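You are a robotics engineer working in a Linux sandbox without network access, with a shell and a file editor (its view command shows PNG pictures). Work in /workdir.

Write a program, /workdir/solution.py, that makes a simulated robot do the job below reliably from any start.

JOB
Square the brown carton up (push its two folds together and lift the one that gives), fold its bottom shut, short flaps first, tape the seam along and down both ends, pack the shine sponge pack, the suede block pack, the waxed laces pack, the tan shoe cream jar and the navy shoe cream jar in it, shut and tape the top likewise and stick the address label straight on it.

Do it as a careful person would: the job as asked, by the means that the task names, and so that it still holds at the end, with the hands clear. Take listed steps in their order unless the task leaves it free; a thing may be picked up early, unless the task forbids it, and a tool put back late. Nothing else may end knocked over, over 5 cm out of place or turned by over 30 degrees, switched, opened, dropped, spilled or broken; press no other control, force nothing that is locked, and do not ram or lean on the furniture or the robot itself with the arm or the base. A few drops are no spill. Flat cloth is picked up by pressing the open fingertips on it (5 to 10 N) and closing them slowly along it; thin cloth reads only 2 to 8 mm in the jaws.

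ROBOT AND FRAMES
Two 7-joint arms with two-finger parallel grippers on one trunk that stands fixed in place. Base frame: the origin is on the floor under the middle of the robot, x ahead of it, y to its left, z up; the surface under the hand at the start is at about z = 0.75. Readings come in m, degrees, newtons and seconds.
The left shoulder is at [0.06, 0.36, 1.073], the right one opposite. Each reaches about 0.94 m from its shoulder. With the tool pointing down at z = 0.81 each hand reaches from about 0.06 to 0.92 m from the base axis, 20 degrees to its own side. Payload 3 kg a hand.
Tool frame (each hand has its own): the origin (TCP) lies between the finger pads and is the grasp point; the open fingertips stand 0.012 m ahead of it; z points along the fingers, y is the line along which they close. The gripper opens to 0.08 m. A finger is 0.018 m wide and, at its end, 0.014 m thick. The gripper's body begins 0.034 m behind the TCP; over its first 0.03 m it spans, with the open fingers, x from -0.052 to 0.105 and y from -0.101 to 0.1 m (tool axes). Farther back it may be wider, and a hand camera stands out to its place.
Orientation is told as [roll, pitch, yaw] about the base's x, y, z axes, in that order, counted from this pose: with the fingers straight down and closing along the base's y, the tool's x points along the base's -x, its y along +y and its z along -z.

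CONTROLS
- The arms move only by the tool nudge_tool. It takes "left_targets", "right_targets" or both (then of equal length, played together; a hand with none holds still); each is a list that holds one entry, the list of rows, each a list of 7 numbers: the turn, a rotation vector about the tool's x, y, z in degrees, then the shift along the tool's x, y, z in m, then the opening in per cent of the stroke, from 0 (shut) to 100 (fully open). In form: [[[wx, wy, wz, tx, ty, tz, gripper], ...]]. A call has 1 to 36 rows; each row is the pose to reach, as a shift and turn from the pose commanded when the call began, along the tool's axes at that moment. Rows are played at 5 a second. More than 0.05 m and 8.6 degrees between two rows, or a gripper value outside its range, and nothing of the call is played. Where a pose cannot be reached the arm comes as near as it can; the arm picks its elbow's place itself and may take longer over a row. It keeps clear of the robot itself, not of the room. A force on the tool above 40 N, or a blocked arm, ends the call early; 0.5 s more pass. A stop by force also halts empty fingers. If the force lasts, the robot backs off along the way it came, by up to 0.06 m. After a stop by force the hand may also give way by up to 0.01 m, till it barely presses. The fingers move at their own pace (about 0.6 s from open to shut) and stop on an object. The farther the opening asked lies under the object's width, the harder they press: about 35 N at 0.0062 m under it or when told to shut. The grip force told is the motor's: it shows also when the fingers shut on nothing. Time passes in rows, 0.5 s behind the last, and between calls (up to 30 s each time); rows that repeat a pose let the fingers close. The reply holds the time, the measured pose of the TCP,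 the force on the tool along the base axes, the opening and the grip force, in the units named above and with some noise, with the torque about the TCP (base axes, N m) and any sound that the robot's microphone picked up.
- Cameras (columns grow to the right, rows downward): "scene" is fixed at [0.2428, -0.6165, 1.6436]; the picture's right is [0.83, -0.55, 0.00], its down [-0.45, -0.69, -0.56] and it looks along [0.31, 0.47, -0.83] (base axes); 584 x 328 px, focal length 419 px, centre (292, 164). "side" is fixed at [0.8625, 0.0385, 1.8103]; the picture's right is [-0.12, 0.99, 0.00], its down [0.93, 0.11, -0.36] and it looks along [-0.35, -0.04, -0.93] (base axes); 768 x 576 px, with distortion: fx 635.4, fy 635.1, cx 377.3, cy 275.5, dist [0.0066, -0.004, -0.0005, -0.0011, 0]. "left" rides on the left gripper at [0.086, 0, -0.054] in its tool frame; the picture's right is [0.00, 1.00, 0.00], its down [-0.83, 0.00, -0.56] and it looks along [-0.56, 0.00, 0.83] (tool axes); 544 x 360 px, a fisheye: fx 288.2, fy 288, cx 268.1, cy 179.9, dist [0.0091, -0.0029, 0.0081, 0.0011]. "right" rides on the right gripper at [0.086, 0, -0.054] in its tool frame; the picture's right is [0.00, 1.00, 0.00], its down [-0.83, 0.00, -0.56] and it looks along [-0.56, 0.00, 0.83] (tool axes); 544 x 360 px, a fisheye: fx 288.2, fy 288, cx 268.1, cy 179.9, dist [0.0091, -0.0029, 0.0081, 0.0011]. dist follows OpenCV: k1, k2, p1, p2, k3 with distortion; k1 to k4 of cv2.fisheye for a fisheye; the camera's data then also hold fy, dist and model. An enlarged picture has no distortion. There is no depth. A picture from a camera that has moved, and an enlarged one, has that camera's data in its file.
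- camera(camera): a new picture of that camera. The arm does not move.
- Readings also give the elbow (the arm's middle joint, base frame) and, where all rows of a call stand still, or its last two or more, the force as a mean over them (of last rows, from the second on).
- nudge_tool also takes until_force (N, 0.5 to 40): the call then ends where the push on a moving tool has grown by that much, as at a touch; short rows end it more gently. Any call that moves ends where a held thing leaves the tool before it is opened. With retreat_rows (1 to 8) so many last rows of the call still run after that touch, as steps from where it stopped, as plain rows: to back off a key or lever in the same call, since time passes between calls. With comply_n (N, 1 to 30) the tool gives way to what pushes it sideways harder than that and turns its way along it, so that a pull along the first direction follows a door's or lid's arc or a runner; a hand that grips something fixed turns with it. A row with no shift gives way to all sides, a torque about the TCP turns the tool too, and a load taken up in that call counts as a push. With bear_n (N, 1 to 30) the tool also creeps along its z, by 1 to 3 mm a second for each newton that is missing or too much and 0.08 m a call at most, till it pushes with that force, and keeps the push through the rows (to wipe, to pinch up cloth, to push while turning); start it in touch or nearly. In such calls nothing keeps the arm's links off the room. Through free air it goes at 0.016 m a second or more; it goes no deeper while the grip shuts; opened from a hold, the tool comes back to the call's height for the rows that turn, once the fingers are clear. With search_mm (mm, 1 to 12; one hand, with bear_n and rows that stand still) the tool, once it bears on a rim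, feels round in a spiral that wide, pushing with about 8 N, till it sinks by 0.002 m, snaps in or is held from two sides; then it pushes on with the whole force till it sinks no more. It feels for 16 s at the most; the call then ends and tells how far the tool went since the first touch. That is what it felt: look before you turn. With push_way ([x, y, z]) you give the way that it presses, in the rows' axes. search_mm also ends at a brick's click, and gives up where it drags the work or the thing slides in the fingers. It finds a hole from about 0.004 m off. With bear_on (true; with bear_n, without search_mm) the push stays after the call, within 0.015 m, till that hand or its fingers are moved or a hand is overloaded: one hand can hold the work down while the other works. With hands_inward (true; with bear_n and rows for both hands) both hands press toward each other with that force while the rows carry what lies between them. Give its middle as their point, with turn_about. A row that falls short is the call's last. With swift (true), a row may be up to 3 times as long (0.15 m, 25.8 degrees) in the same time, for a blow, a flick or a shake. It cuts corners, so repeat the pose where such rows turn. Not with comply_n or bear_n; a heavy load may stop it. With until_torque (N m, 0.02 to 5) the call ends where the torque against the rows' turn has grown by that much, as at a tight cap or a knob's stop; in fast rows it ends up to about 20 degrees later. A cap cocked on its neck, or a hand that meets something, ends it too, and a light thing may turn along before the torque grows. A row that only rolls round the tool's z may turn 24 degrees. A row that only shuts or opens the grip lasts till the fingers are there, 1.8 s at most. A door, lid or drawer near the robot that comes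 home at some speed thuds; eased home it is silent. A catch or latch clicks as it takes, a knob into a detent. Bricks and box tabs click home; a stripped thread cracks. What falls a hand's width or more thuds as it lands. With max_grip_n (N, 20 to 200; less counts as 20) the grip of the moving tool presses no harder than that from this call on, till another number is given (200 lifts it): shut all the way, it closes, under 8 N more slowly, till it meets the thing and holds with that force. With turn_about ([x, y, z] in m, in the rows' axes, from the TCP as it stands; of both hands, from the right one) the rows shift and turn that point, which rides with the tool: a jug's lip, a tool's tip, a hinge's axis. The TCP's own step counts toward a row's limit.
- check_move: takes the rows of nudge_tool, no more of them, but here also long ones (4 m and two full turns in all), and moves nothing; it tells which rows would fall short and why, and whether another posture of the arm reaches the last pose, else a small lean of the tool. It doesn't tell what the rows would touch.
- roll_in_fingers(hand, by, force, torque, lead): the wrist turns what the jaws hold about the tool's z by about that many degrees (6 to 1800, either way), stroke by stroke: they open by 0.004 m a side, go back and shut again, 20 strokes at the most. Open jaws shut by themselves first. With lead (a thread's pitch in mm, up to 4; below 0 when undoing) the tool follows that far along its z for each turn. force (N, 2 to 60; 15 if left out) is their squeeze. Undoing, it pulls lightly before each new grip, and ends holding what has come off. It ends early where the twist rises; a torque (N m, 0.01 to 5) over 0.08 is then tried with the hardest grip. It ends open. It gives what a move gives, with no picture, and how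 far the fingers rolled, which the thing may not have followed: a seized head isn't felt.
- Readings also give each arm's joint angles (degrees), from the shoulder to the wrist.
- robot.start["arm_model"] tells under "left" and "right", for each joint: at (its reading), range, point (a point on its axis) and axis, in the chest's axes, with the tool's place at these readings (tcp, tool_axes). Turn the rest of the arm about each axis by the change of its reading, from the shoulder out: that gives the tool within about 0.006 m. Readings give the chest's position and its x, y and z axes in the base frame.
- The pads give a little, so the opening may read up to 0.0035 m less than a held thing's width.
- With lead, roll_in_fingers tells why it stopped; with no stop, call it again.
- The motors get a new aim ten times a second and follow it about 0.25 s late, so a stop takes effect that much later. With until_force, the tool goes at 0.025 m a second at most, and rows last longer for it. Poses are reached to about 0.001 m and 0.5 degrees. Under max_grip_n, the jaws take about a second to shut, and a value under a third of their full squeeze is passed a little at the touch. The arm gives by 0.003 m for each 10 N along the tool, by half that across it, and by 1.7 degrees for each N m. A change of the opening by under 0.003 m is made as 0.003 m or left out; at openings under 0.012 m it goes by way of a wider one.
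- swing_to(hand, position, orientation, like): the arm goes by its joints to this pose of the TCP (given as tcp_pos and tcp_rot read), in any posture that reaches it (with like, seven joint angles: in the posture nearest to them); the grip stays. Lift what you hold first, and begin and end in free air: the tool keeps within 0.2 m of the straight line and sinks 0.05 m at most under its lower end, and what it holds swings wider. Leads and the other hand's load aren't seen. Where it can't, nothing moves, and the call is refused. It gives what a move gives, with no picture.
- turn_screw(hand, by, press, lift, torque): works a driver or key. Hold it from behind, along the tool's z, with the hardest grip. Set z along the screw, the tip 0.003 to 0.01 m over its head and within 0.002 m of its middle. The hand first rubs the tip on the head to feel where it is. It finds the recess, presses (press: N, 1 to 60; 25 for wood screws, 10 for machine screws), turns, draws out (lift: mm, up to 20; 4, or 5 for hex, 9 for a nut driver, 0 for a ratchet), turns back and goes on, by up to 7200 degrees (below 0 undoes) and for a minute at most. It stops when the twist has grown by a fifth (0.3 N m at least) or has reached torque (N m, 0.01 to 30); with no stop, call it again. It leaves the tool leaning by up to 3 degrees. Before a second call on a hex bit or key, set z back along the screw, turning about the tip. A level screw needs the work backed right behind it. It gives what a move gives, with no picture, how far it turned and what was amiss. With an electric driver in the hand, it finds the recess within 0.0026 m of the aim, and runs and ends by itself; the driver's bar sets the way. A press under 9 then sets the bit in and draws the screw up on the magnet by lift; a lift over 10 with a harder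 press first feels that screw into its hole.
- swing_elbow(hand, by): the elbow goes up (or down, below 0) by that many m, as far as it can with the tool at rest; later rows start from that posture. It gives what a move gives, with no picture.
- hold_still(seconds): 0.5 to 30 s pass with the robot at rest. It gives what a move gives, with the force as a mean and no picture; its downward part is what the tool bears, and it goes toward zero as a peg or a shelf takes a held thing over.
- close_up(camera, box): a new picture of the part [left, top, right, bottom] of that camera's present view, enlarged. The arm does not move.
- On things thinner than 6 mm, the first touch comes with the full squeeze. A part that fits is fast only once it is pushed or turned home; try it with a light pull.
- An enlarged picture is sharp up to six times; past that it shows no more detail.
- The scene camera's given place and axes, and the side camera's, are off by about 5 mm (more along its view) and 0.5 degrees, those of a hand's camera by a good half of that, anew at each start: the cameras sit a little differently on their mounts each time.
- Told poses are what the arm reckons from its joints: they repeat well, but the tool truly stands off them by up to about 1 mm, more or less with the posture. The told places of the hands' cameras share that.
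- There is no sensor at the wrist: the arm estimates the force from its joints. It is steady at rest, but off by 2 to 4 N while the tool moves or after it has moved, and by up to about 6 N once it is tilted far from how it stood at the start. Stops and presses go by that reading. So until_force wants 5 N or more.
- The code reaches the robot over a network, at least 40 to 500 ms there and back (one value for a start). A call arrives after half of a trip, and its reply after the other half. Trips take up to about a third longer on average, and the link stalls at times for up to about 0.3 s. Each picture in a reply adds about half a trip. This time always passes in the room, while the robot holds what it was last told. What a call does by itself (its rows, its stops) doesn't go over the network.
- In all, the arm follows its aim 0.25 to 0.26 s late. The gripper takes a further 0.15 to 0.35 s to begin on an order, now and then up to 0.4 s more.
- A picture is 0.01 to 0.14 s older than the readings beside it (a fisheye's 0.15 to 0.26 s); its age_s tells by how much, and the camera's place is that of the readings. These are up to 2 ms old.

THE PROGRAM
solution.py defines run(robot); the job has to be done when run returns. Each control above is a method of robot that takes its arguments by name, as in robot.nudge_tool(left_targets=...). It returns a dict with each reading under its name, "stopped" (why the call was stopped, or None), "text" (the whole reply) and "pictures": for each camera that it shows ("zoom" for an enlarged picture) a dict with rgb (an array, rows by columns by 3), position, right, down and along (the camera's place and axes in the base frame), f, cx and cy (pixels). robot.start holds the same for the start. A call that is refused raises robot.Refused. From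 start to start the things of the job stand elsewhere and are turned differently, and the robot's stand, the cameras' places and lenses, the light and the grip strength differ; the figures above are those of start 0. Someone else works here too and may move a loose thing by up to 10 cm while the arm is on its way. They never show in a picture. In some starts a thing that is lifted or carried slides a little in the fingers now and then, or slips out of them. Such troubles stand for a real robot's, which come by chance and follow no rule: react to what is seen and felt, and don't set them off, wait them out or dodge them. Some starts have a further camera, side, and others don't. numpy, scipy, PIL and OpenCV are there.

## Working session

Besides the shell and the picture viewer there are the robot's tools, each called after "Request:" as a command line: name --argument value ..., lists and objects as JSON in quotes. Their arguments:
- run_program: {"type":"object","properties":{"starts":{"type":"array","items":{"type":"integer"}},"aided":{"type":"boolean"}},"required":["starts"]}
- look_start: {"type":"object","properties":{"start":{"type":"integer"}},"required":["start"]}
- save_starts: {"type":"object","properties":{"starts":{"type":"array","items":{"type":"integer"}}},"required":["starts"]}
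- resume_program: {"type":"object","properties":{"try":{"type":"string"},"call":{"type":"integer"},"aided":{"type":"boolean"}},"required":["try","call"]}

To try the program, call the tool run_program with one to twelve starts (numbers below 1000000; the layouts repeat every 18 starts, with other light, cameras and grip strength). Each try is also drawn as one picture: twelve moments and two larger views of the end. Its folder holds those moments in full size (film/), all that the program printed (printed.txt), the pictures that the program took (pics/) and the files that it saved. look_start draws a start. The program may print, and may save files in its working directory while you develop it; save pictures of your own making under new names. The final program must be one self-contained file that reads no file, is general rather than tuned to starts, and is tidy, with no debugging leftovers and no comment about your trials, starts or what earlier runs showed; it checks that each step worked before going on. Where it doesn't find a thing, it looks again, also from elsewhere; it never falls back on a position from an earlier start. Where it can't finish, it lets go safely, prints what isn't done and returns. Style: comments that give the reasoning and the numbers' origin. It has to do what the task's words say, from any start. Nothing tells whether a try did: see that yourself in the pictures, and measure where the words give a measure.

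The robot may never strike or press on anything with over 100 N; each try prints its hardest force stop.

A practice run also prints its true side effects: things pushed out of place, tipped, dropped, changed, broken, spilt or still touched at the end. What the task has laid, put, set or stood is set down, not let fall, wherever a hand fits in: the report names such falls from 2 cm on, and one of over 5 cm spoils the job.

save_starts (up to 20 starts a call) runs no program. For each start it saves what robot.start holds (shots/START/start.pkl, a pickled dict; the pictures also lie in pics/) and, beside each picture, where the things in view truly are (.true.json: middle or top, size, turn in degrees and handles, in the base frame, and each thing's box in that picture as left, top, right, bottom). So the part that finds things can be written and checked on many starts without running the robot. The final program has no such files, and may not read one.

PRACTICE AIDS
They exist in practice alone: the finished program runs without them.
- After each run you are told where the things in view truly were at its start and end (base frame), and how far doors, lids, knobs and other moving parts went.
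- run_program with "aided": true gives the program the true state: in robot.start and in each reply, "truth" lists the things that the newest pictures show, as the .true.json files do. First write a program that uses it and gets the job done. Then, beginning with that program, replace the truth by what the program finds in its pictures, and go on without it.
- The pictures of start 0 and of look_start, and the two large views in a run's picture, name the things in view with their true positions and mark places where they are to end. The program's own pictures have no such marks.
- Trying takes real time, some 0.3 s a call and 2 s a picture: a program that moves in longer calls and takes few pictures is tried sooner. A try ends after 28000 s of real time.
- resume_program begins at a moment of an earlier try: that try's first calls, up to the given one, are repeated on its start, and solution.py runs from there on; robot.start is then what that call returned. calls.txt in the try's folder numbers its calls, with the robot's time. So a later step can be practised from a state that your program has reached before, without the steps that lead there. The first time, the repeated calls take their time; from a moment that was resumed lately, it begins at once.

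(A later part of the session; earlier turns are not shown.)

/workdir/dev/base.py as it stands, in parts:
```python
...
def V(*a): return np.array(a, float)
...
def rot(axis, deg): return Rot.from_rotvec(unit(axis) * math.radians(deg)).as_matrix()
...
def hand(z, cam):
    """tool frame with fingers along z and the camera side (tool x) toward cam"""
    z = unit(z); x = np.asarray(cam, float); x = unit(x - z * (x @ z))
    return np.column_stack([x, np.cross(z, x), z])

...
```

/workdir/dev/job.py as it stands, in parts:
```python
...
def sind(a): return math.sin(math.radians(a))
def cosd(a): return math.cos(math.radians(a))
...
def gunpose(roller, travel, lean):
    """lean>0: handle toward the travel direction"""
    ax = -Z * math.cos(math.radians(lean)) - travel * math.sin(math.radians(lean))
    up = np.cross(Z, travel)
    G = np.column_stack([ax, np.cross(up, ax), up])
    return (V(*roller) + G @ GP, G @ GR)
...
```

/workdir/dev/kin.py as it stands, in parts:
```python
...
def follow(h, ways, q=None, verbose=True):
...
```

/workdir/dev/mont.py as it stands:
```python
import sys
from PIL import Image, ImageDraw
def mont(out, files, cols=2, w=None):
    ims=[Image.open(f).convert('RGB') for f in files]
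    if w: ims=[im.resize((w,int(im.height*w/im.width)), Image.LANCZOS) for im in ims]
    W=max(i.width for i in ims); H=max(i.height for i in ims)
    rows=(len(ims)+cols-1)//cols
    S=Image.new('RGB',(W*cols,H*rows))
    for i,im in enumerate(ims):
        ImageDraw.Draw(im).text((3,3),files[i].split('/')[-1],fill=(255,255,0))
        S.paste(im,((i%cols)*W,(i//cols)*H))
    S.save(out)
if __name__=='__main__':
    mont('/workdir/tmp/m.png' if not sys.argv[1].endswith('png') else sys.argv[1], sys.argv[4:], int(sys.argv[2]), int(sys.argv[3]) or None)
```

View /workdir/runs/018_start0/film.png

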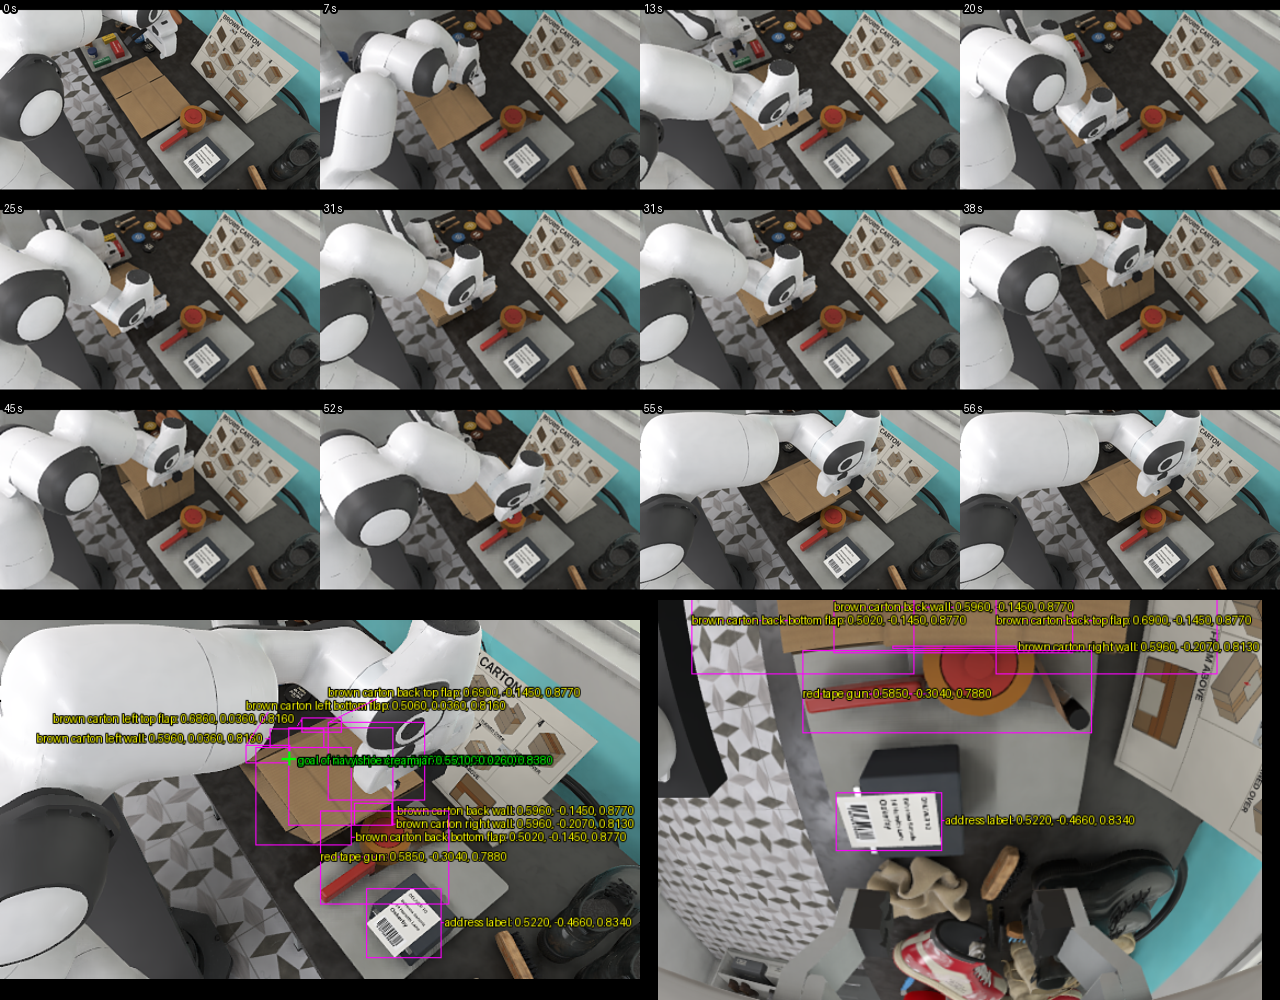

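```bash
cd /workdir/tmp; cat > k1.py <<'E'
import sys; sys.path.insert(0,'/workdir/dev')
exec(open('/workdir/dev/base.py').read()); exec(open('/workdir/dev/job.py').read())
import kin
def study(psi, xc, yc, top):
    w = V(cosd(psi), sind(psi), 0); u = np.cross(Z, w); c = V(xc, yc, top)
    R0 = hand(X * sind(15) - Z * cosd(15), -X)
    P = V(xc - 0.03, -0.3, 0.79)
    mid = gunpose(V(0,0,0), u, -90)[1]
    ways = [(P + Z * 0.2, R0), (V(xc - 0.03, -0.25, 1.1), mid), gunpose(c - u * 0.18 + Z * 0.05, u, -15), gunpose(c - u * 0.138 - Z * 0.055, u, -10), gunpose(c - u * 0.124 + Z * 0.014, u, 5),
            gunpose(c + Z * 0.014, u, 25), gunpose(c + u * 0.124 + Z * 0.014, u, 35), gunpose(c + u * 0.138 - Z * 0.055, u, 52)]
    print('== psi', psi, xc, yc, top)
    kin.follow('right', ways)
    kin.follow('left', [(c + u * 0.07 + Z * 0.015, rot(w, -25) @ hand(-Z, u)), (c + u * 0.02 + w * 0.07 + Z * 0.015, rot(u, 25) @ hand(-Z, w))])
for psi in (50, 65):
    for xc, yc in ((0.56, 0.03), (0.695, -0.05)):
        study(psi, xc, yc, 0.9385)
study(60, 0.56, 0.03, 0.853)
E
python3 k1.py
```

```text
== psi 50 0.56 0.03 0.9385
r [ 0.53 -0.3   0.99] q [ 14 -11  -7 150  -7  27  13] err 0.000/0.000 wrist [ 0.39 -0.32  1.17] elbow [ 0.08 -0.37  1.4 ]
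r [ 0.53 -0.25  1.1 ] q [  81  -94  -92  156  -28    8 -155] err 0.000/0.035 wrist [ 0.37 -0.4   1.06] elbow [ 0.09 -0.68  1.05]
r [ 0.759 -0.137  1.165] q [ 127  -70  -94  107  -51    5 -186] err 0.000/0.000 wrist [ 0.6  -0.3   1.14] elbow [ 0.31 -0.55  1.18]
r [ 0.715 -0.1    1.066] q [ 135  -58 -114  115  -55  -18 -180] err 0.000/0.000 wrist [ 0.57 -0.27  1.04] elbow [ 0.31 -0.51  1.21]
r [ 0.666 -0.059  1.145] q [ 140  -31 -118  123  -45  -27 -180] err 0.000/0.000 wrist [ 0.52 -0.23  1.11] elbow [ 0.26 -0.43  1.32]
r [0.52  0.064 1.139] q [ 162   -4 -120  139   -2  -31 -207] err 0.035/0.035 wrist [ 0.36 -0.09  1.14] elbow [ 0.14 -0.31  1.39]
r [0.401 0.164 1.127] q [ 139   40  -86  139    4  -31 -177] err 0.018/0.037 wrist [ 0.26 -0.01  1.12] elbow [-0.04 -0.16  1.31]
r [0.354 0.203 1.026] q [ 141   78  -83  137    0  -31 -153] err 0.009/0.020 wrist [0.24 0.01 1.05] elbow [-0.13 -0.1   1.13]
l [0.506 0.075 0.954] q [ 22   1  12 146  16   8 -21] err 0.000/0.000 wrist [0.36 0.15 1.11] elbow [0.14 0.31 1.39]
l [0.59  0.096 0.954] q [   8   20   13  110   22   61 -122] err 0.000/0.000 wrist [0.56 0.18 1.16] elbow [0.24 0.31 1.34]
== psi 50 0.695 -0.05 0.9385
r [ 0.665 -0.3    0.99 ] q [ 12  10  -6 124  -1  32   7] err 0.000/0.000 wrist [ 0.53 -0.31  1.17] elbow [ 0.19 -0.34  1.37]
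r [ 0.665 -0.25   1.1  ] q [ -79   97   91  131  -27   15 -157] err 0.000/0.012 wrist [ 0.5  -0.4   1.07] elbow [ 0.2  -0.65  1.03]
r [ 0.894 -0.217  1.165] q [ -39   88   98   73  -48   31 -207] err 0.000/0.000 wrist [ 0.72 -0.36  1.15] elbow [ 0.36 -0.5   1.1 ]
r [ 0.85  -0.18   1.066] q [ -45   92   89   89  -58   16 -205] err 0.000/0.000 wrist [ 0.68 -0.32  1.05] elbow [ 0.34 -0.53  1.06]
r [ 0.801 -0.139  1.145] q [ -47   74   83   97  -68    7 -192] err 0.000/0.000 wrist [ 0.65 -0.3   1.11] elbow [ 0.33 -0.53  1.15]
r [ 0.655 -0.016  1.139] q [ -23   24   51  124  -25  -31 -207] err 0.011/0.011 wrist [ 0.5  -0.17  1.11] elbow [ 0.25 -0.37  1.34]
r [0.536 0.084 1.127] q [  84   11  -43  133   -2  -31 -207] err 0.041/0.041 wrist [ 0.38 -0.06  1.13] elbow [ 0.13 -0.25  1.37]
r [0.489 0.123 1.026] q [ 125   66  -82  134   -3  -31 -164] err 0.071/0.071 wrist [ 0.33 -0.03  1.06] elbow [-0.04 -0.07  1.19]
l [ 0.641 -0.005  0.954] q [ 17  24  15 114  -5  18  -6] err 0.000/0.000 wrist [0.51 0.1  1.1 ] elbow [0.25 0.28 1.33]
l [0.725 0.016 0.954] q [  -1   58   42   60  -10   77 -101] err 0.000/0.000 wrist [0.7  0.13 1.15] elbow [0.36 0.31 1.19]
== psi 65 0.56 0.03 0.9385
r [ 0.53 -0.3   0.99] q [ 14 -11  -7 150  -7  27  13] err 0.000/0.000 wrist [ 0.39 -0.32  1.17] elbow [ 0.08 -0.37  1.4 ]
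r [ 0.53 -0.25  1.1 ] q [  83  -97  -88  148  -15   30 -166] err 0.000/0.014 wrist [ 0.41 -0.44  1.08] elbow [ 0.1  -0.68  1.04]
r [ 0.795 -0.08   1.165] q [ 140  -86  -83   90  -45   28 -207] err 0.000/0.000 wrist [ 0.66 -0.26  1.15] elbow [ 0.35 -0.5   1.1 ]
r [ 0.743 -0.055  1.066] q [ 135  -89  -93  104  -54   14 -207] err 0.000/0.000 wrist [ 0.61 -0.24  1.05] elbow [ 0.34 -0.52  1.07]
r [ 0.685 -0.028  1.145] q [ 133  -71  -95  112  -62    4 -197] err 0.000/0.000 wrist [ 0.57 -0.22  1.12] elbow [ 0.33 -0.52  1.17]
r [0.512 0.052 1.139] q [ 138  -23 -102  138  -31  -31 -207] err 0.019/0.019 wrist [ 0.4  -0.14  1.12] elbow [ 0.22 -0.39  1.36]
r [0.371 0.118 1.127] q [  14   -8   41  148   -5  -31 -207] err 0.052/0.052 wrist [ 0.26 -0.07  1.14] elbow [ 0.06 -0.3   1.39]
r [0.316 0.144 1.026] q [ -25  -66   93  151   -3  -31 -163] err 0.086/0.086 wrist [ 0.18 -0.04  1.07] elbow [-0.17 -0.16  1.2 ]
l [0.497 0.06  0.954] q [ 10   2  22 146 -24   9  30] err 0.000/0.000 wrist [0.37 0.17 1.11] elbow [0.14 0.31 1.39]
l [0.571 0.102 0.954] q [ -11   17   34  120   21   50 -108] err 0.000/0.000 wrist [0.52 0.19 1.15] elbow [0.22 0.35 1.36]
== psi 65 0.695 -0.05 0.9385
r [ 0.665 -0.3    0.99 ] q [ 12  10  -6 124  -1  32   7] err 0.000/0.000 wrist [ 0.53 -0.31  1.17] elbow [ 0.19 -0.34  1.37]
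r [ 0.665 -0.25   1.1  ] q [ -77   97   94  121  -13   36 -168] err 0.000/0.000 wrist [ 0.54 -0.44  1.08] elbow [ 0.21 -0.65  1.04]
r [ 0.93  -0.16   1.165] q [ -22   97  121   55  -68   53 -207] err 0.049/0.049 wrist [ 0.75 -0.32  1.18] elbow [ 0.38 -0.41  1.08]
r [ 0.878 -0.135  1.066] q [ -36   97   99   78  -61   33 -207] err 0.049/0.049 wrist [ 0.7  -0.29  1.08] elbow [ 0.36 -0.48  1.05]
r [ 0.82  -0.108  1.145] q [ -40   97  103   89  -75   32 -207] err 0.026/0.037 wrist [ 0.67 -0.28  1.13] elbow [ 0.35 -0.5   1.05]
r [ 0.647 -0.028  1.139] q [ -50   89   94  115 -110   18 -183] err 0.000/0.011 wrist [ 0.56 -0.23  1.11] elbow [ 0.33 -0.55  1.08]
r [0.506 0.038 1.127] q [ -50   92   97  134 -142   33 -159] err 0.000/0.000 wrist [ 0.45 -0.18  1.12] elbow [ 0.33 -0.55  1.08]
r [0.451 0.064 1.026] q [ -49   97   87  141 -162   41 -164] err 0.020/0.020 wrist [ 0.4  -0.16  1.05] elbow [ 0.33 -0.54  1.03]
l [ 0.632 -0.02   0.954] q [ 20  24  14 113 -24  20  27] err 0.000/0.000 wrist [0.51 0.08 1.11] elbow [0.24 0.27 1.33]
l [0.706 0.022 0.954] q [-14  54  53  79 -17  63 -83] err 0.000/0.000 wrist [0.67 0.15 1.14] elbow [0.35 0.36 1.22]
== psi 60 0.56 0.03 0.853
r [ 0.53 -0.3   0.99] q [ 14 -11  -7 150  -7  27  13] err 0.000/0.000 wrist [ 0.39 -0.32  1.17] elbow [ 0.08 -0.37  1.4 ]
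r [ 0.53 -0.25  1.1 ] q [  82  -96  -89  151  -16   23 -165] err 0.000/0.019 wrist [ 0.39 -0.43  1.08] elbow [ 0.1  -0.68  1.04]
r [ 0.785 -0.1    1.079] q [ 135  -87  -92   99  -47   16 -207] err 0.000/0.000 wrist [ 0.64 -0.27  1.07] elbow [ 0.34 -0.53  1.08]
r [ 0.735 -0.071  0.981] q [ 135  -88 -104  107  -55    1 -207] err 0.000/0.000 wrist [ 0.59 -0.24  0.97] elbow [ 0.34 -0.53  1.06]
r [ 0.68  -0.039  1.06 ] q [ 140  -58 -114  116  -56  -19 -194] err 0.000/0.000 wrist [ 0.55 -0.22  1.03] elbow [ 0.33 -0.49  1.21]
r [0.514 0.056 1.053] q [ 157  -22 -121  137  -27  -31 -207] err 0.062/0.062 wrist [ 0.41 -0.13  1.08] elbow [ 0.23 -0.36  1.35]
r [0.38  0.134 1.041] q [ 140   26  -79  146   11  -31 -196] err 0.083/0.089 wrist [ 0.23 -0.03  1.08] elbow [-0.01 -0.2   1.35]
r [0.327 0.165 0.94 ] q [ 150   97  -77  142    4  -31 -136] err 0.060/0.083 wrist [ 0.2  -0.01  0.98] elbow [-0.17 -0.14  1.01]
l [0.499 0.065 0.868] q [ 36  16  -9 143 -41  -5  40] err 0.000/0.000 wrist [0.4  0.19 1.03] elbow [0.2  0.27 1.36]
l [0.578 0.101 0.868] q [-44  61  70 116 -42  51 -75] err 0.000/0.000 wrist [0.56 0.24 1.05] elbow [0.32 0.51 1.2 ]
```

```bash
cd /workdir; ls; ls dev tmp | head -100; cat dev/base.py
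```

```text
dev
pics
runs
shots
solution.py
start0
tmp
dev:
base.py
cam.py
e1.py
e10.py
e11.py
e12.py
e13.py
e14.py
e15.py
e16.py
e17.py
e18.py
e19.py
e2.py
e20.py
e21.py
e22.py
e23.py
e24.py
e25.py
e26.py
e27.py
e3.py
e4.py
e5.py
e6.py
e7.py
e8.py
e9.py
gun.py
job.py
kin.py
last.sh
mont.py

tmp:
a.png
all_scene.png
all_side.png
b.png
k1.py
log.txt
t1.py
t2.py
t3.py
import math, time
import numpy as np
import cv2
from scipy.spatial.transform import Rotation as Rot
from PIL import Image

DOWN = np.diag([-1.0, 1.0, -1.0])
def V(*a): return np.array(a, float)
def unit(v):
    v = np.asarray(v, float); return v / np.linalg.norm(v)
def rot(axis, deg): return Rot.from_rotvec(unit(axis) * math.radians(deg)).as_matrix()
def rpy_to_R(rpy): return Rot.from_euler('xyz', rpy, degrees=True).as_matrix() @ DOWN
def R_to_rpy(R): return Rot.from_matrix(R @ DOWN.T).as_euler('xyz', degrees=True)
def frame(z, y):
    z = unit(z); y = np.asarray(y, float); y = unit(y - z * (y @ z))
    return np.column_stack([np.cross(y, z), y, z])
def look_R(along, right):
    """tool rotation so that camera looks along `along` with picture right `right`"""
    a = unit(along); r = np.asarray(right, float); r = unit(r - a * (r @ a)); d = np.cross(a, r)
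    C = np.column_stack([r, d, a])
    Ct = np.column_stack([V(0, 1, 0), unit(V(-0.826, 0, -0.5635)), unit(V(-0.5635, 0, 0.826))])
    return C @ Ct.T
CAM_T = V(0.086, 0, -0.054)

LOG = open('log.txt', 'w')
def log(*a): print(*a, file=LOG, flush=True)
class Stop(Exception): pass
class Bot:
    def __init__(s, robot):
        s.r = robot; s.last = robot.start; s.n = 0; s.moved = ('left', 'right')
        s.p = {}; s.R = {}; s.g = {}; s.fixed = set()
        for h in ('left', 'right'):
            s.sync(h); s.g[h] = min(100, s.last[h + '_grip_width'] / 0.0008)
    def sync(s, h):
        s.p[h] = V(*s.last[h + '_tcp_pos']); s.R[h] = rpy_to_R(s.last[h + '_tcp_rot'])
    def pos(s, h): return V(*s.last[h + '_tcp_pos'])
    def force(s, h): return V(*s.last[h + '_ft_force'])
    def show(s, tag='', full=False):
        L = s.last
        log(f"[{s.n}] {tag} t={L.get('time')} {(L.get('stopped') or '')[:100]}")
        for h in s.moved:
            log('  ', h[0], *[str(x).replace(' ', '') for x in (L[h + '_tcp_pos'], [round(v) for v in L[h + '_tcp_rot']], 'F', L[h + '_ft_force'], 'w', L[h + '_grip_width'], round(L[h + '_grip_force']))], *(('T', L[h+'_torque'], 'q', [round(v) for v in L[h + '_joint angles']]) if full else ()))
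    def rows(s, h, path):
        out = []
        for p, R, g in path:
            out.append([float(x) for x in np.r_[np.degrees(Rot.from_matrix(s.R[h].T @ R).as_rotvec()), s.R[h].T @ (p - s.p[h]), g]])
        return out
    def play(s, paths, **kw):
        args = {h + '_targets': [s.rows(h, P)] for h, P in paths.items()}
        s.last = s.r.nudge_tool(**args, **kw); s.n += 1; s.moved = tuple(paths)
        if s.last['stopped'] and not ('until_force' in kw or 'until_torque' in kw):
            s.show('STOP'); raise Stop(s.last['stopped'])
        for h, P in paths.items():
            s.g[h] = P[-1][2]
            if s.last['stopped'] or 'bear_n' in kw or 'comply_n' in kw: s.sync(h)
            else:
                s.p[h], s.R[h] = P[-1][0].copy(), P[-1][1].copy()
                dp = np.linalg.norm(s.pos(h) - s.p[h]); da = np.degrees(Rot.from_matrix(rpy_to_R(s.last[h + '_tcp_rot']).T @ s.R[h]).magnitude())
                if dp > 0.005 + 0.0004 * np.linalg.norm(s.force(h)) or da > 5:
                    if dp < 0.015 and da < 5 and h not in s.fixed:
                        s.fixed.add(h); s.sync(h); continue
                    s.show(f'SHORT {h} {dp:.3f} {da:.0f}', True); log(s.last['text'][:400].replace('\n', ' | ')); raise Stop('short')
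        return s.last
    def go(s, step=0.04, turn=7.0, hold=0, **kw):
        """kw: left=[(p,R,g),...] right=[...] waypoints (None keeps)"""
        ways = {h: kw.pop(h) for h in ('left', 'right') if h in kw}
        ways = {h: (w if isinstance(w, list) else [w]) for h, w in ways.items()}
        cur = {h: (s.p[h], s.R[h], s.g[h]) for h in ways}
        paths = {h: [] for h in ways}; q7 = {h: s.last[h + '_joint angles'][6] for h in ways}
        for i in range(max(len(w) for w in ways.values())):
            nxt = {}; n = 1
            for h, w in ways.items():
                q = w[min(i, len(w) - 1)]; q = tuple(q) + (None,) * (3 - len(q))
                nxt[h] = tuple(c if v is None else v for c, v in zip(cur[h], q))
                n = max(n, math.ceil(np.linalg.norm(nxt[h][0] - cur[h][0]) / step - 1e-6),
                        math.ceil(np.degrees(Rot.from_matrix(cur[h][1].T @ nxt[h][1]).magnitude()) / turn - 1e-6))
            split = {}
            for h in ways:
                M = cur[h][1].T @ nxt[h][1]
                ax = np.cross(Z, M[:, 2]); ang = math.atan2(np.linalg.norm(ax), M[2, 2])
                sw = ax / (np.linalg.norm(ax) + 1e-12) * ang
                Tw = Rot.from_rotvec(-sw).as_matrix() @ M
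                tw = math.degrees(math.atan2(Tw[1, 0], Tw[0, 0]))
                if abs(tw) > 60: tw = min((tw, tw - math.copysign(360, tw)), key=lambda t: abs(q7[h] + t + 45))
                q7[h] += tw; split[h] = (sw, tw)
                n = max(n, math.ceil(math.hypot(math.degrees(ang), tw) / turn - 1e-6))
            for h in ways:
                sw, tw = split[h]
                for k in range(1, n + 1):
                    paths[h].append((cur[h][0] + (nxt[h][0] - cur[h][0]) * k / n, cur[h][1] @ Rot.from_rotvec(sw * k / n).as_matrix() @ rot(Z, tw * k / n), nxt[h][2]))
            cur = nxt
        for h in ways: paths[h] += [paths[h][-1]] * hold
        N = len(next(iter(paths.values())))
        for a in range(0, N, 36):
            r = s.play({h: P[a:a + 36] for h, P in paths.items()}, **kw)
            if r['stopped']: break
        return s.last
    def swing(s, h, p, R, like=None):
        kw = {} if like is None else {'like': [float(x) for x in like]}
        s.last = s.r.swing_to(hand=h, position=[float(x) for x in p], orientation=[float(x) for x in R_to_rpy(R)], **kw); s.n += 1
        s.p[h], s.R[h] = np.array(p, float), R.copy()
        if s.last['stopped']: s.sync(h)
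        return s.last
    def pic(s, cam, name=None):
        r = s.r.camera(camera=cam); s.n += 1
        P = r['pictures'][cam]
        if name: Image.fromarray(P['rgb']).save(name + '.png')
        s.truth = r.get('truth')
        return P
    def zoom(s, cam, box, name=None):
        r = s.r.close_up(camera=cam, box=[int(x) for x in box]); s.n += 1
        P = r['pictures']['zoom']
        if name: Image.fromarray(P['rgb']).save(name + '.png')
        return P
    def look(s, h, target, along, dist, right=(0, 1, 0), **kw):
        R = look_R(along, right); p = V(*target) - unit(along) * dist - R @ CAM_T
        return s.go(**{h: (p, R)}, **kw)
    def tr(s, cam='side', name=None, keys=('carton',)):
        s.pic(cam, name)
        T = {t['name']: t for t in (s.truth or [])}
        out = []
        for n, t in T.items():
            if any(k in n for k in keys) and 'inside' not in n:
                n = n.replace('brown carton ', '').replace('brown carton', 'C').replace(' flap','').replace('bottom','bot')
                if 'now' in t: out.append(f"{n}={t['now']:.1f}")
                else: out.append(f"{n}@{t.get('centre', t.get('top'))} yaw{t.get('yaw')} tilt{t.get('tilt')}")
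        log(f'[{s.n}] truth:', '; '.join(out))
        return T
Z = V(0, 0, 1)
def truth0(robot): return {t['name']: t for t in robot.start['truth']}
def hand(z, cam):
    """tool frame with fingers along z and the camera side (tool x) toward cam"""
    z = unit(z); x = np.asarray(cam, float); x = unit(x - z * (x @ z))
    return np.column_stack([x, np.cross(z, x), z])

def run(robot):
    b = Bot(robot)
    try: main(robot, b)
    except (Stop, robot.Refused) as e:
        log('ABORT', e); print('ABORT', e); b.tr('side', 'abort_side'); b.tr('scene', 'abort_scene')
def project(P, X):
    X = np.asarray(X, float); d = X - P['position']
    a, b, c = d @ P['right'], d @ P['down'], d @ P['along']
    if P.get('model') == 'fisheye':
        r = np.hypot(a, b) + 1e-12; s = np.arctan2(r, c) / r; x, y = a * s, b * s
    else: x, y = a / c, b / c
    return np.stack([P['cx'] + P['f'] * x, P['cy'] + P['f'] * y], -1)
def zoom_at(b, cam, X, size, name):
    """fixed cameras only"""
    P = (b.r.start.get('pictures') or {}).get(cam) or FIXED[cam]
    u, v = project(P, X); r = size * P['f'] / np.linalg.norm(V(*X) - P['position']) / 2
    H, W = P['shape'] if 'shape' in P else P['rgb'].shape[:2]
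    return b.zoom(cam, [max(0, u - r), max(0, v - r * 0.75), min(W, u + r), min(H, v + r * 0.75)], name)
FIXED = {'side': dict(position=V(0.8625, 0.0385, 1.8103), right=V(-0.12, 0.99, 0), down=V(0.93, 0.11, -0.36), along=V(-0.35, -0.04, -0.93), f=635, cx=377, cy=275, shape=(576, 768)),
         'scene': dict(position=V(0.2428, -0.6165, 1.6436), right=V(0.83, -0.55, 0), down=V(-0.45, -0.69, -0.56), along=V(0.31, 0.47, -0.83), f=419, cx=292, cy=164, shape=(328, 584))}
```

```bash
cd /workdir; cat dev/job.py; cat dev/kin.py; cat tmp/k1.py; cat dev/last.sh
```

```text
X = V(1,0,0); Y = V(0,1,0)
TABLE = 0.75
def sind(a): return math.sin(math.radians(a))
def cosd(a): return math.cos(math.radians(a))
def ramp(v, a, b): return min(1.0, max(0.0, (v - a) / (b - a)))
def seen(b, cams=('side',), name=None, keys=('carton',)):
    T = {}
    for c in cams: T.update(b.tr(c, name and name + ('' if c == cams[0] else '_' + c), keys=keys))
    return T
def flat_pose(T):
    c = V(*T['brown carton inside']['top']); a = math.radians(T['brown carton inside']['yaw'] + 180)
    e = V(math.cos(a), math.sin(a), 0); f = np.cross(e, Z); c = c + f * 0.0445; c[2] = TABLE
    return c, e, f

def pull_flat(b, c, e, f, x_to, y_left):
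    m = c - e * 0.085 + f * (0.137 + 0.009 + 0.008)
    R0 = frame(-Z, e)
    b.go(right=[(m + Z * 0.2, R0, 100), (m + Z * 0.05,)])
    b.go(right=(m + Z * 0.0135,), step=0.012)
    m1 = V(x_to + 0.146, y_left - 0.205, TABLE + 0.0135)
    b.go(right=(m1, DOWN), step=0.012); b.show('pulled')
    b.go(right=[(m1 + X * 0.01,), (m1 + X * 0.01 + Z * 0.15,)])

def open_tube(b, x, y_left, x_end, shift=0.07, top=106):
    UP = hand(-Z, Y)
    def poses(th):
        k = ramp(th, 46, 70)
        xx = x + (x_end - x) * ramp(th, 60, 95)
        tipL = V(xx, y_left - shift * ramp(th, 35, 66), TABLE + 0.002 + 0.009 * k)
        RL = rot(X, -20 * k) @ UP
        n = Y * sind(th) + Z * cosd(th)
        corner = V(xx, tipL[1], TABLE + 0.004)
        if th > 40:
            gap = max((corner + n * 0.004 - q) @ n for q in (tipL, tipL + RL @ V(-0.043, 0, -0.052)))
            corner = corner - Y * gap / sind(th)
        else: corner = corner - Y * 0.004 * th / 40
        fold = corner - Y * (0.24 + 0.17 * cosd(th) + 0.004 * sind(th)) + Z * (0.17 * sind(th) - 0.004 * cosd(th))
        squeeze = 0.0127 - 0.0127 * ramp(th, 10, 55)
        tipR = fold + Y * (squeeze - 0.014 * max(0, math.tan(math.radians(th - 90)) if th > 90 else 0)) - Z * (0.002 + 0.012 * k)
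        return (tipL - RL @ V(-0.009, 0, 0.012), RL), (tipR - UP @ V(0.009, 0, 0.012), UP)
    pl = V(x, y_left + 0.009 + 0.008, TABLE + 0.014); pr = V(x, y_left - 0.41 - 0.009 - 0.006, TABLE + 0.023)
    b.go(left=(pl + Z * 0.14, UP, 60), right=(pr + Z * 0.14, UP, 60))
    b.go(left=(pl,), right=(pr,), step=0.02); b.show('down')
    b.go(left=[(pl - Y * 0.003,)] * 2, right=[(pr + Y * 0.008,), (pr + Y * 0.008 - Z * 0.007,)], step=0.004); b.show('near')
    y_left += 0.005
    L, R = poses(2)
    b.go(left=L, right=R, step=0.002, hold=1); b.show('squeeze')
    for ths in (np.r_[2.7:6:0.7, 6:30:1.6], np.arange(30, 70, 1.5), np.arange(70, top + 0.1, 1.5)):
        S = [poses(t) for t in ths]
        b.go(left=[s[0] for s in S], right=[s[1] for s in S]); b.show(f'{ths[-1]:.0f}')
        seen(b, keys=('left wall',))
    b.r.hold_still(seconds=6)
    p = b.p['right']
    b.go(right=[(p - Y * 0.18,)], step=0.006); b.show('back')
    b.go(left=[(b.p['left'] + Y * 0.005 + Z * 0.02,), (b.p['left'] + Y * 0.02 + Z * 0.25,)], right=[(b.p['right'] - Y * 0.01,), (b.p['right'] + Z * 0.15,)])

def stand_up(b, edge, to):
    """edge: middle of the upper long flap's free edge"""
    R = hand(X, -Y)
    P = edge + X * 0.026
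    b.go(right=[(V(P[0], P[1] - 0.05, 1.08), hand(-Z, -Y), 70), (P + V(-0.06, 0, 0.14), R), (P - X * 0.06,)]); b.show('front', True)
    b.pic('right', 'front')
    b.go(right=(P,), step=0.02); b.show('in')
    b.go(right=(P, R, 0), hold=3); b.show('shut')
    b.go(right=(P + Z * 0.1,), step=0.015, hold=2); b.show('lift', True)
    seen(b, ('side', 'scene'), 'lift')
    b.go(right=[(V(to[0], to[1], TABLE + 0.31), rot(Y, 100) @ R)], turn=4, hold=3); b.show('turned', True)
    seen(b, ('side', 'scene'), 'turned')
    b.go(right=[(V(to[0], to[1], TABLE + 0.246), rot(Y, 90) @ R)], step=0.008, hold=3); b.show('down', True)
    seen(b, ('side', 'scene'), 'down')
    b.go(right=[(None, None, 40)] * 4 + [(b.p['right'] + Z * 0.12,)], step=0.02); b.show('off', True)
    seen(b, ('side', 'scene'), 'off')

def tube_pose(T):
    """middle, yaw of long walls, theta from whichever flaps are listed"""
    est = []
    th = [t['now'] if 'back' not in n else 180 - t['now'] for n, t in T.items() if n.endswith('wall')][0]
    for n, t in T.items():
        if not n.endswith('flap'): continue
        side = n.split()[2]; a = unit(V(*t['axis']) * V(1, 1, 0)); p = V(*t['pivot'])
        est.append((side, a, p))
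    return th, est

def square_up(b, c, th0, th1, c1, yaw0=0):
    def pose(c, th, s, z, yaw=0):
        Q = rot(Z, yaw)
        d = Q @ V(sind(th), -cosd(th), 0); n = Q @ V(cosd(th), sind(th), 0)
        return (V(c[0], c[1], z) + s * (Q @ Y * 0.12 + n * 0.002), hand(-Z, -d))
    z = TABLE + 0.245
    b.go(left=pose(c, th0, 1, z + 0.1, yaw0) + (50,), right=pose(c, th0, -1, z + 0.1, yaw0) + (50,)); b.show('over', True)
    b.go(left=pose(c, th0, 1, z, yaw0), right=pose(c, th0, -1, z, yaw0), step=0.02)
    b.go(left=(None, None, 0), right=(None, None, 0), hold=3); b.show('pinch', True)
    ths = np.linspace(th0, th1, int(abs(th1 - th0) / 4) + 2)[1:]
    cs = [c + (c1 - c) * ramp(i, 0, 8) for i in range(len(ths))]
    b.go(left=[pose(k, t, 1, z + 0.002, yaw0 * (1 - ramp(i, 0, 8))) for i, (k, t) in enumerate(zip(cs, ths))], right=[pose(k, t, -1, z + 0.002, yaw0 * (1 - ramp(i, 0, 8))) for i, (k, t) in enumerate(zip(cs, ths))], hold=3); b.show('bent', True)
    seen(b, ('side',), 'bent')
    ths = np.linspace(th1, 90, int(abs(th1 - 90) / 5) + 2)[1:]
    b.go(left=[pose(c1, t, 1, z) for t in ths], right=[pose(c1, t, -1, z) for t in ths]); b.show('back', True)
    b.go(left=[(None, None, 50)] * 3 + [pose(c1, 90, 1, z + 0.1)], right=[(None, None, 50)] * 3 + [pose(c1, 90, -1, z + 0.1)], step=0.02)
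    return seen(b, ('side',), 'sq')

def fold_short(b, c, rim, over):
    """inner finger of each open hand pushes its flap in and down"""
    def pose(s, inset, dz): return (V(c[0] + 0.01, c[1] + s * (0.122 - inset + 0.054), rim + dz + 0.012), DOWN)
    way = [(-0.02, 0.16), (-0.02, 0.036), (-0.004, 0.036), (0.012, 0.035), (0.026, 0.028), (0.036, 0.016), (0.038, 0.0), (0.038, -0.024 * math.tan(math.radians(over)))]
    b.go(left=pose(1, *way[0]) + (100,), right=pose(-1, *way[0]) + (100,))
    b.go(left=pose(1, *way[1]), right=pose(-1, *way[1]))
    for part in (way[2:5], way[5:7], way[7:]):
        b.go(left=[pose(1, *w) for w in part], right=[pose(-1, *w) for w in part], step=0.004, hold=2); b.show('fold')
        seen(b, ('side',), 'fold')
    b.go(left=pose(1, 0.038, 0.04), right=pose(-1, 0.038, 0.04), step=0.008)
    b.go(left=pose(1, -0.05, 0.16), right=pose(-1, -0.05, 0.16))
    seen(b, ('side', 'scene'), 'folded')

def fold_long(b, c, rim, upto=90, lean={-1: -35, 1: -5}):
    def pose(s, phi, r):
        R = rot(Y, lean[s]) @ hand(-Z, s * X)
        along = V(-s * sind(phi), 0, cosd(phi)); n = V(s * cosd(phi), 0, sind(phi))
        tip = V(c[0] + s * 0.087, c[1] - s * 0.035, rim) + along * r + n * 0.002
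        corner = min((R @ V(k * 0.009, 0, 0.012) for k in (-1, 1)), key=lambda v: v @ n)
        inner = R @ V(-0.009, 0, 0.012)
        return (tip - inner + n * ((inner - corner) @ n), R)
    def both(phis, **kw):
        b.go(left=[pose(-1, p, 0.06 - 0.014 * ramp(p, 30, 80)) for p in phis], right=[pose(1, p, 0.06 - 0.014 * ramp(p, 30, 80)) for p in phis], **kw)
    L, R = pose(-1, -15, 0.06), pose(1, -15, 0.06)
    b.go(left=(L[0] + V(0, 0.16, 0.09), L[1], 100), right=(R[0] + V(0, -0.16, 0.09), R[1], 100)); b.show('apart', True)
    b.go(left=(L[0] + Z * 0.09, L[1], 100), right=(R[0] + Z * 0.09, R[1], 100)); b.show('over', True)
    both([-15], step=0.02)
    for lo, hi in ((-15, 20), (20, 45), (45, 70), (70, upto)):
        both(np.linspace(lo, hi, 8)[1:], hold=2); b.show('long', hi == upto)
        seen(b, ('side',), f'long{hi}')
    b.go(left=(b.p['left'] + V(-0.03, 0, 0.1),), right=(b.p['right'] + V(0.03, 0, 0.1),), step=0.008)
    seen(b, ('side', 'scene'), 'longoff')

_t = math.radians(15)
GR = hand(X * math.sin(_t) - Z * math.cos(_t), -X)      # tool axes in the gun's frame
GP = V(-0.191, 0.031, 0.0)                                # TCP from the roller's middle, gun frame
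def gunpose(roller, travel, lean):
    """lean>0: handle toward the travel direction"""
    ax = -Z * math.cos(math.radians(lean)) - travel * math.sin(math.radians(lean))
    up = np.cross(Z, travel)
    G = np.column_stack([ax, np.cross(up, ax), up])
    return (V(*roller) + G @ GP, G @ GR)
def take_gun(b, H, yaw):
    f = V(cosd(yaw), sind(yaw), 0); e = np.cross(Z, f)
    P = H + f * 0.042
    R = hand(f * sind(15) - Z * cosd(15), -f)
    b.go(right=[(P + Z * 0.25, R, 55), (P + Z * 0.1,)])
    b.go(right=(P + Z * 0.02,), step=0.02)
    b.go(right=(P + Z * 0.02, R, 0), hold=3); b.show('shut')
    P = P + e * 0.028
    b.go(right=(P + Z * 0.02,), step=0.007)
    b.go(right=[(P + Z * 0.02, R, 40)] * 4 + [(P + Z * 0.001,)], step=0.005)
    b.go(right=(P + Z * 0.001, R, 0), hold=4); b.show('shut')
    b.go(right=[(P + Z * 0.05,)], step=0.01); b.go(right=(P + Z * 0.25,)); b.show('lift', True)
import numpy as np, pickle, math
from scipy.spatial.transform import Rotation as Rot
ST = pickle.load(open('/workdir/shots/0/start.pkl','rb'))
CH = np.array([0,0,1.073])
def skew(a): return np.array([[0,-a[2],a[1]],[a[2],0,-a[0]],[-a[1],a[0],0]])
class Arm:
    def __init__(s, h, model=None):
        m = (model or ST['arm_model'])[h]; s.h = h
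        s.q0 = np.radians(m['at']); s.lim = np.radians(m['range'])
        s.pt = np.array(m['point']) + CH; s.ax = np.array(m['axis']); s.ax /= np.linalg.norm(s.ax, axis=1)[:, None]
        s.tcp = np.array(m['tcp']) + CH; s.R0 = Rot.from_matrix(np.array(m['tool_axes']).T).as_matrix()
        s.K = [skew(a) for a in s.ax]; s.K2 = [k @ k for k in s.K]
    def fk(s, q):
        R = np.eye(3); t = np.zeros(3); P = np.zeros((7, 3)); A = np.zeros((7, 3))
        for i in range(7):
            P[i] = R @ s.pt[i] + t; A[i] = R @ s.ax[i]
            d = q[i] - s.q0[i]; Ri = np.eye(3) + math.sin(d) * s.K[i] + (1 - math.cos(d)) * s.K2[i]
            t = t + R @ (s.pt[i] - Ri @ s.pt[i]); R = R @ Ri
        return R @ s.tcp + t, R @ s.R0, P, A
    def ik(s, p, R, q, it=60, margin=0.03):
        q = np.array(q, float); lo, hi = s.lim[:, 0] + margin, s.lim[:, 1] - margin
        for _ in range(it):
            pp, RR, P, A = s.fk(q)
            M = R @ RR.T
            er = np.r_[p - pp, 0.3 * Rot.from_matrix(M).as_rotvec()]
            if np.linalg.norm(er) < 2e-4: break
            J = np.vstack([np.cross(A, pp - P).T, 0.3 * A.T])
            for _ in range(3):
                dq = J.T @ np.linalg.solve(J @ J.T + 2e-4 * np.eye(6), er)
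                bad = ((q <= lo + 1e-9) & (dq < 0)) | ((q >= hi - 1e-9) & (dq > 0))
                if not bad.any(): break
                J[:, bad] = 0
            q = np.clip(q + dq * min(1, 0.3 / (np.abs(dq).max() + 1e-12)), lo, hi)
        return q, np.linalg.norm(er)
    def track(s, poses, q):
        out = []
        for p, R in poses:
            q, e = s.ik(p, R, q); out.append((q.copy(), e))
        return out
ARMS = {h: Arm(h) for h in ('left', 'right')}
def interp(a, b, n):
    rv = Rot.from_matrix(a[1].T @ b[1]).as_rotvec()
    return [(a[0] + (b[0] - a[0]) * k / n, a[1] @ Rot.from_rotvec(rv * k / n).as_matrix()) for k in range(1, n + 1)]
def follow(h, ways, q=None, verbose=True):
    arm = ARMS[h]; q = arm.q0 if q is None else q
    cur = arm.fk(q)[:2]; res = []
    for w in ways:
        n = max(1, int(np.linalg.norm(w[0] - cur[0]) / 0.04), int(Rot.from_matrix(cur[1].T @ w[1]).magnitude() / 0.15))
        T = arm.track(interp(cur, w, n), q); q = T[-1][0]; cur = w
        P = arm.fk(q)[2]
        res.append((q, max(t[1] for t in T)))
        if verbose: print(h[0], np.round(w[0], 3), 'q', np.round(np.degrees(q)).astype(int), 'err %.3f/%.3f' % (T[-1][1], res[-1][1]), 'wrist', np.round(P[4], 2), 'elbow', np.round(P[3], 2))
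    return res
import sys; sys.path.insert(0,'/workdir/dev')
exec(open('/workdir/dev/base.py').read()); exec(open('/workdir/dev/job.py').read())
import kin
def study(psi, xc, yc, top):
    w = V(cosd(psi), sind(psi), 0); u = np.cross(Z, w); c = V(xc, yc, top)
    R0 = hand(X * sind(15) - Z * cosd(15), -X)
    P = V(xc - 0.03, -0.3, 0.79)
    mid = gunpose(V(0,0,0), u, -90)[1]
    ways = [(P + Z * 0.2, R0), (V(xc - 0.03, -0.25, 1.1), mid), gunpose(c - u * 0.18 + Z * 0.05, u, -15), gunpose(c - u * 0.138 - Z * 0.055, u, -10), gunpose(c - u * 0.124 + Z * 0.014, u, 5),
            gunpose(c + Z * 0.014, u, 25), gunpose(c + u * 0.124 + Z * 0.014, u, 35), gunpose(c + u * 0.138 - Z * 0.055, u, 52)]
    print('== psi', psi, xc, yc, top)
    kin.follow('right', ways)
    kin.follow('left', [(c + u * 0.07 + Z * 0.015, rot(w, -25) @ hand(-Z, u)), (c + u * 0.02 + w * 0.07 + Z * 0.015, rot(u, 25) @ hand(-Z, w))])
for psi in (50, 65):
    for xc, yc in ((0.56, 0.03), (0.695, -0.05)):
        study(psi, xc, yc, 0.9385)
study(60, 0.56, 0.03, 0.853)
#!/bin/bash
# usage: last.sh cols width pic...
cd /workdir; R=$(ls -d runs/* | sort -V | tail -1); echo $R; date +%T
cut -c1-${W:-230} $R/log.txt | tail -${N:-60}
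if [ $# -gt 2 ]; then c=$1; w=$2; shift; shift; F=""; for p in "$@"; do for q in $R/$p.png; do [ -f $q ] && F="$F $q"; done; done; python3 dev/mont.py tmp/a.png $c $w $F; fi
```

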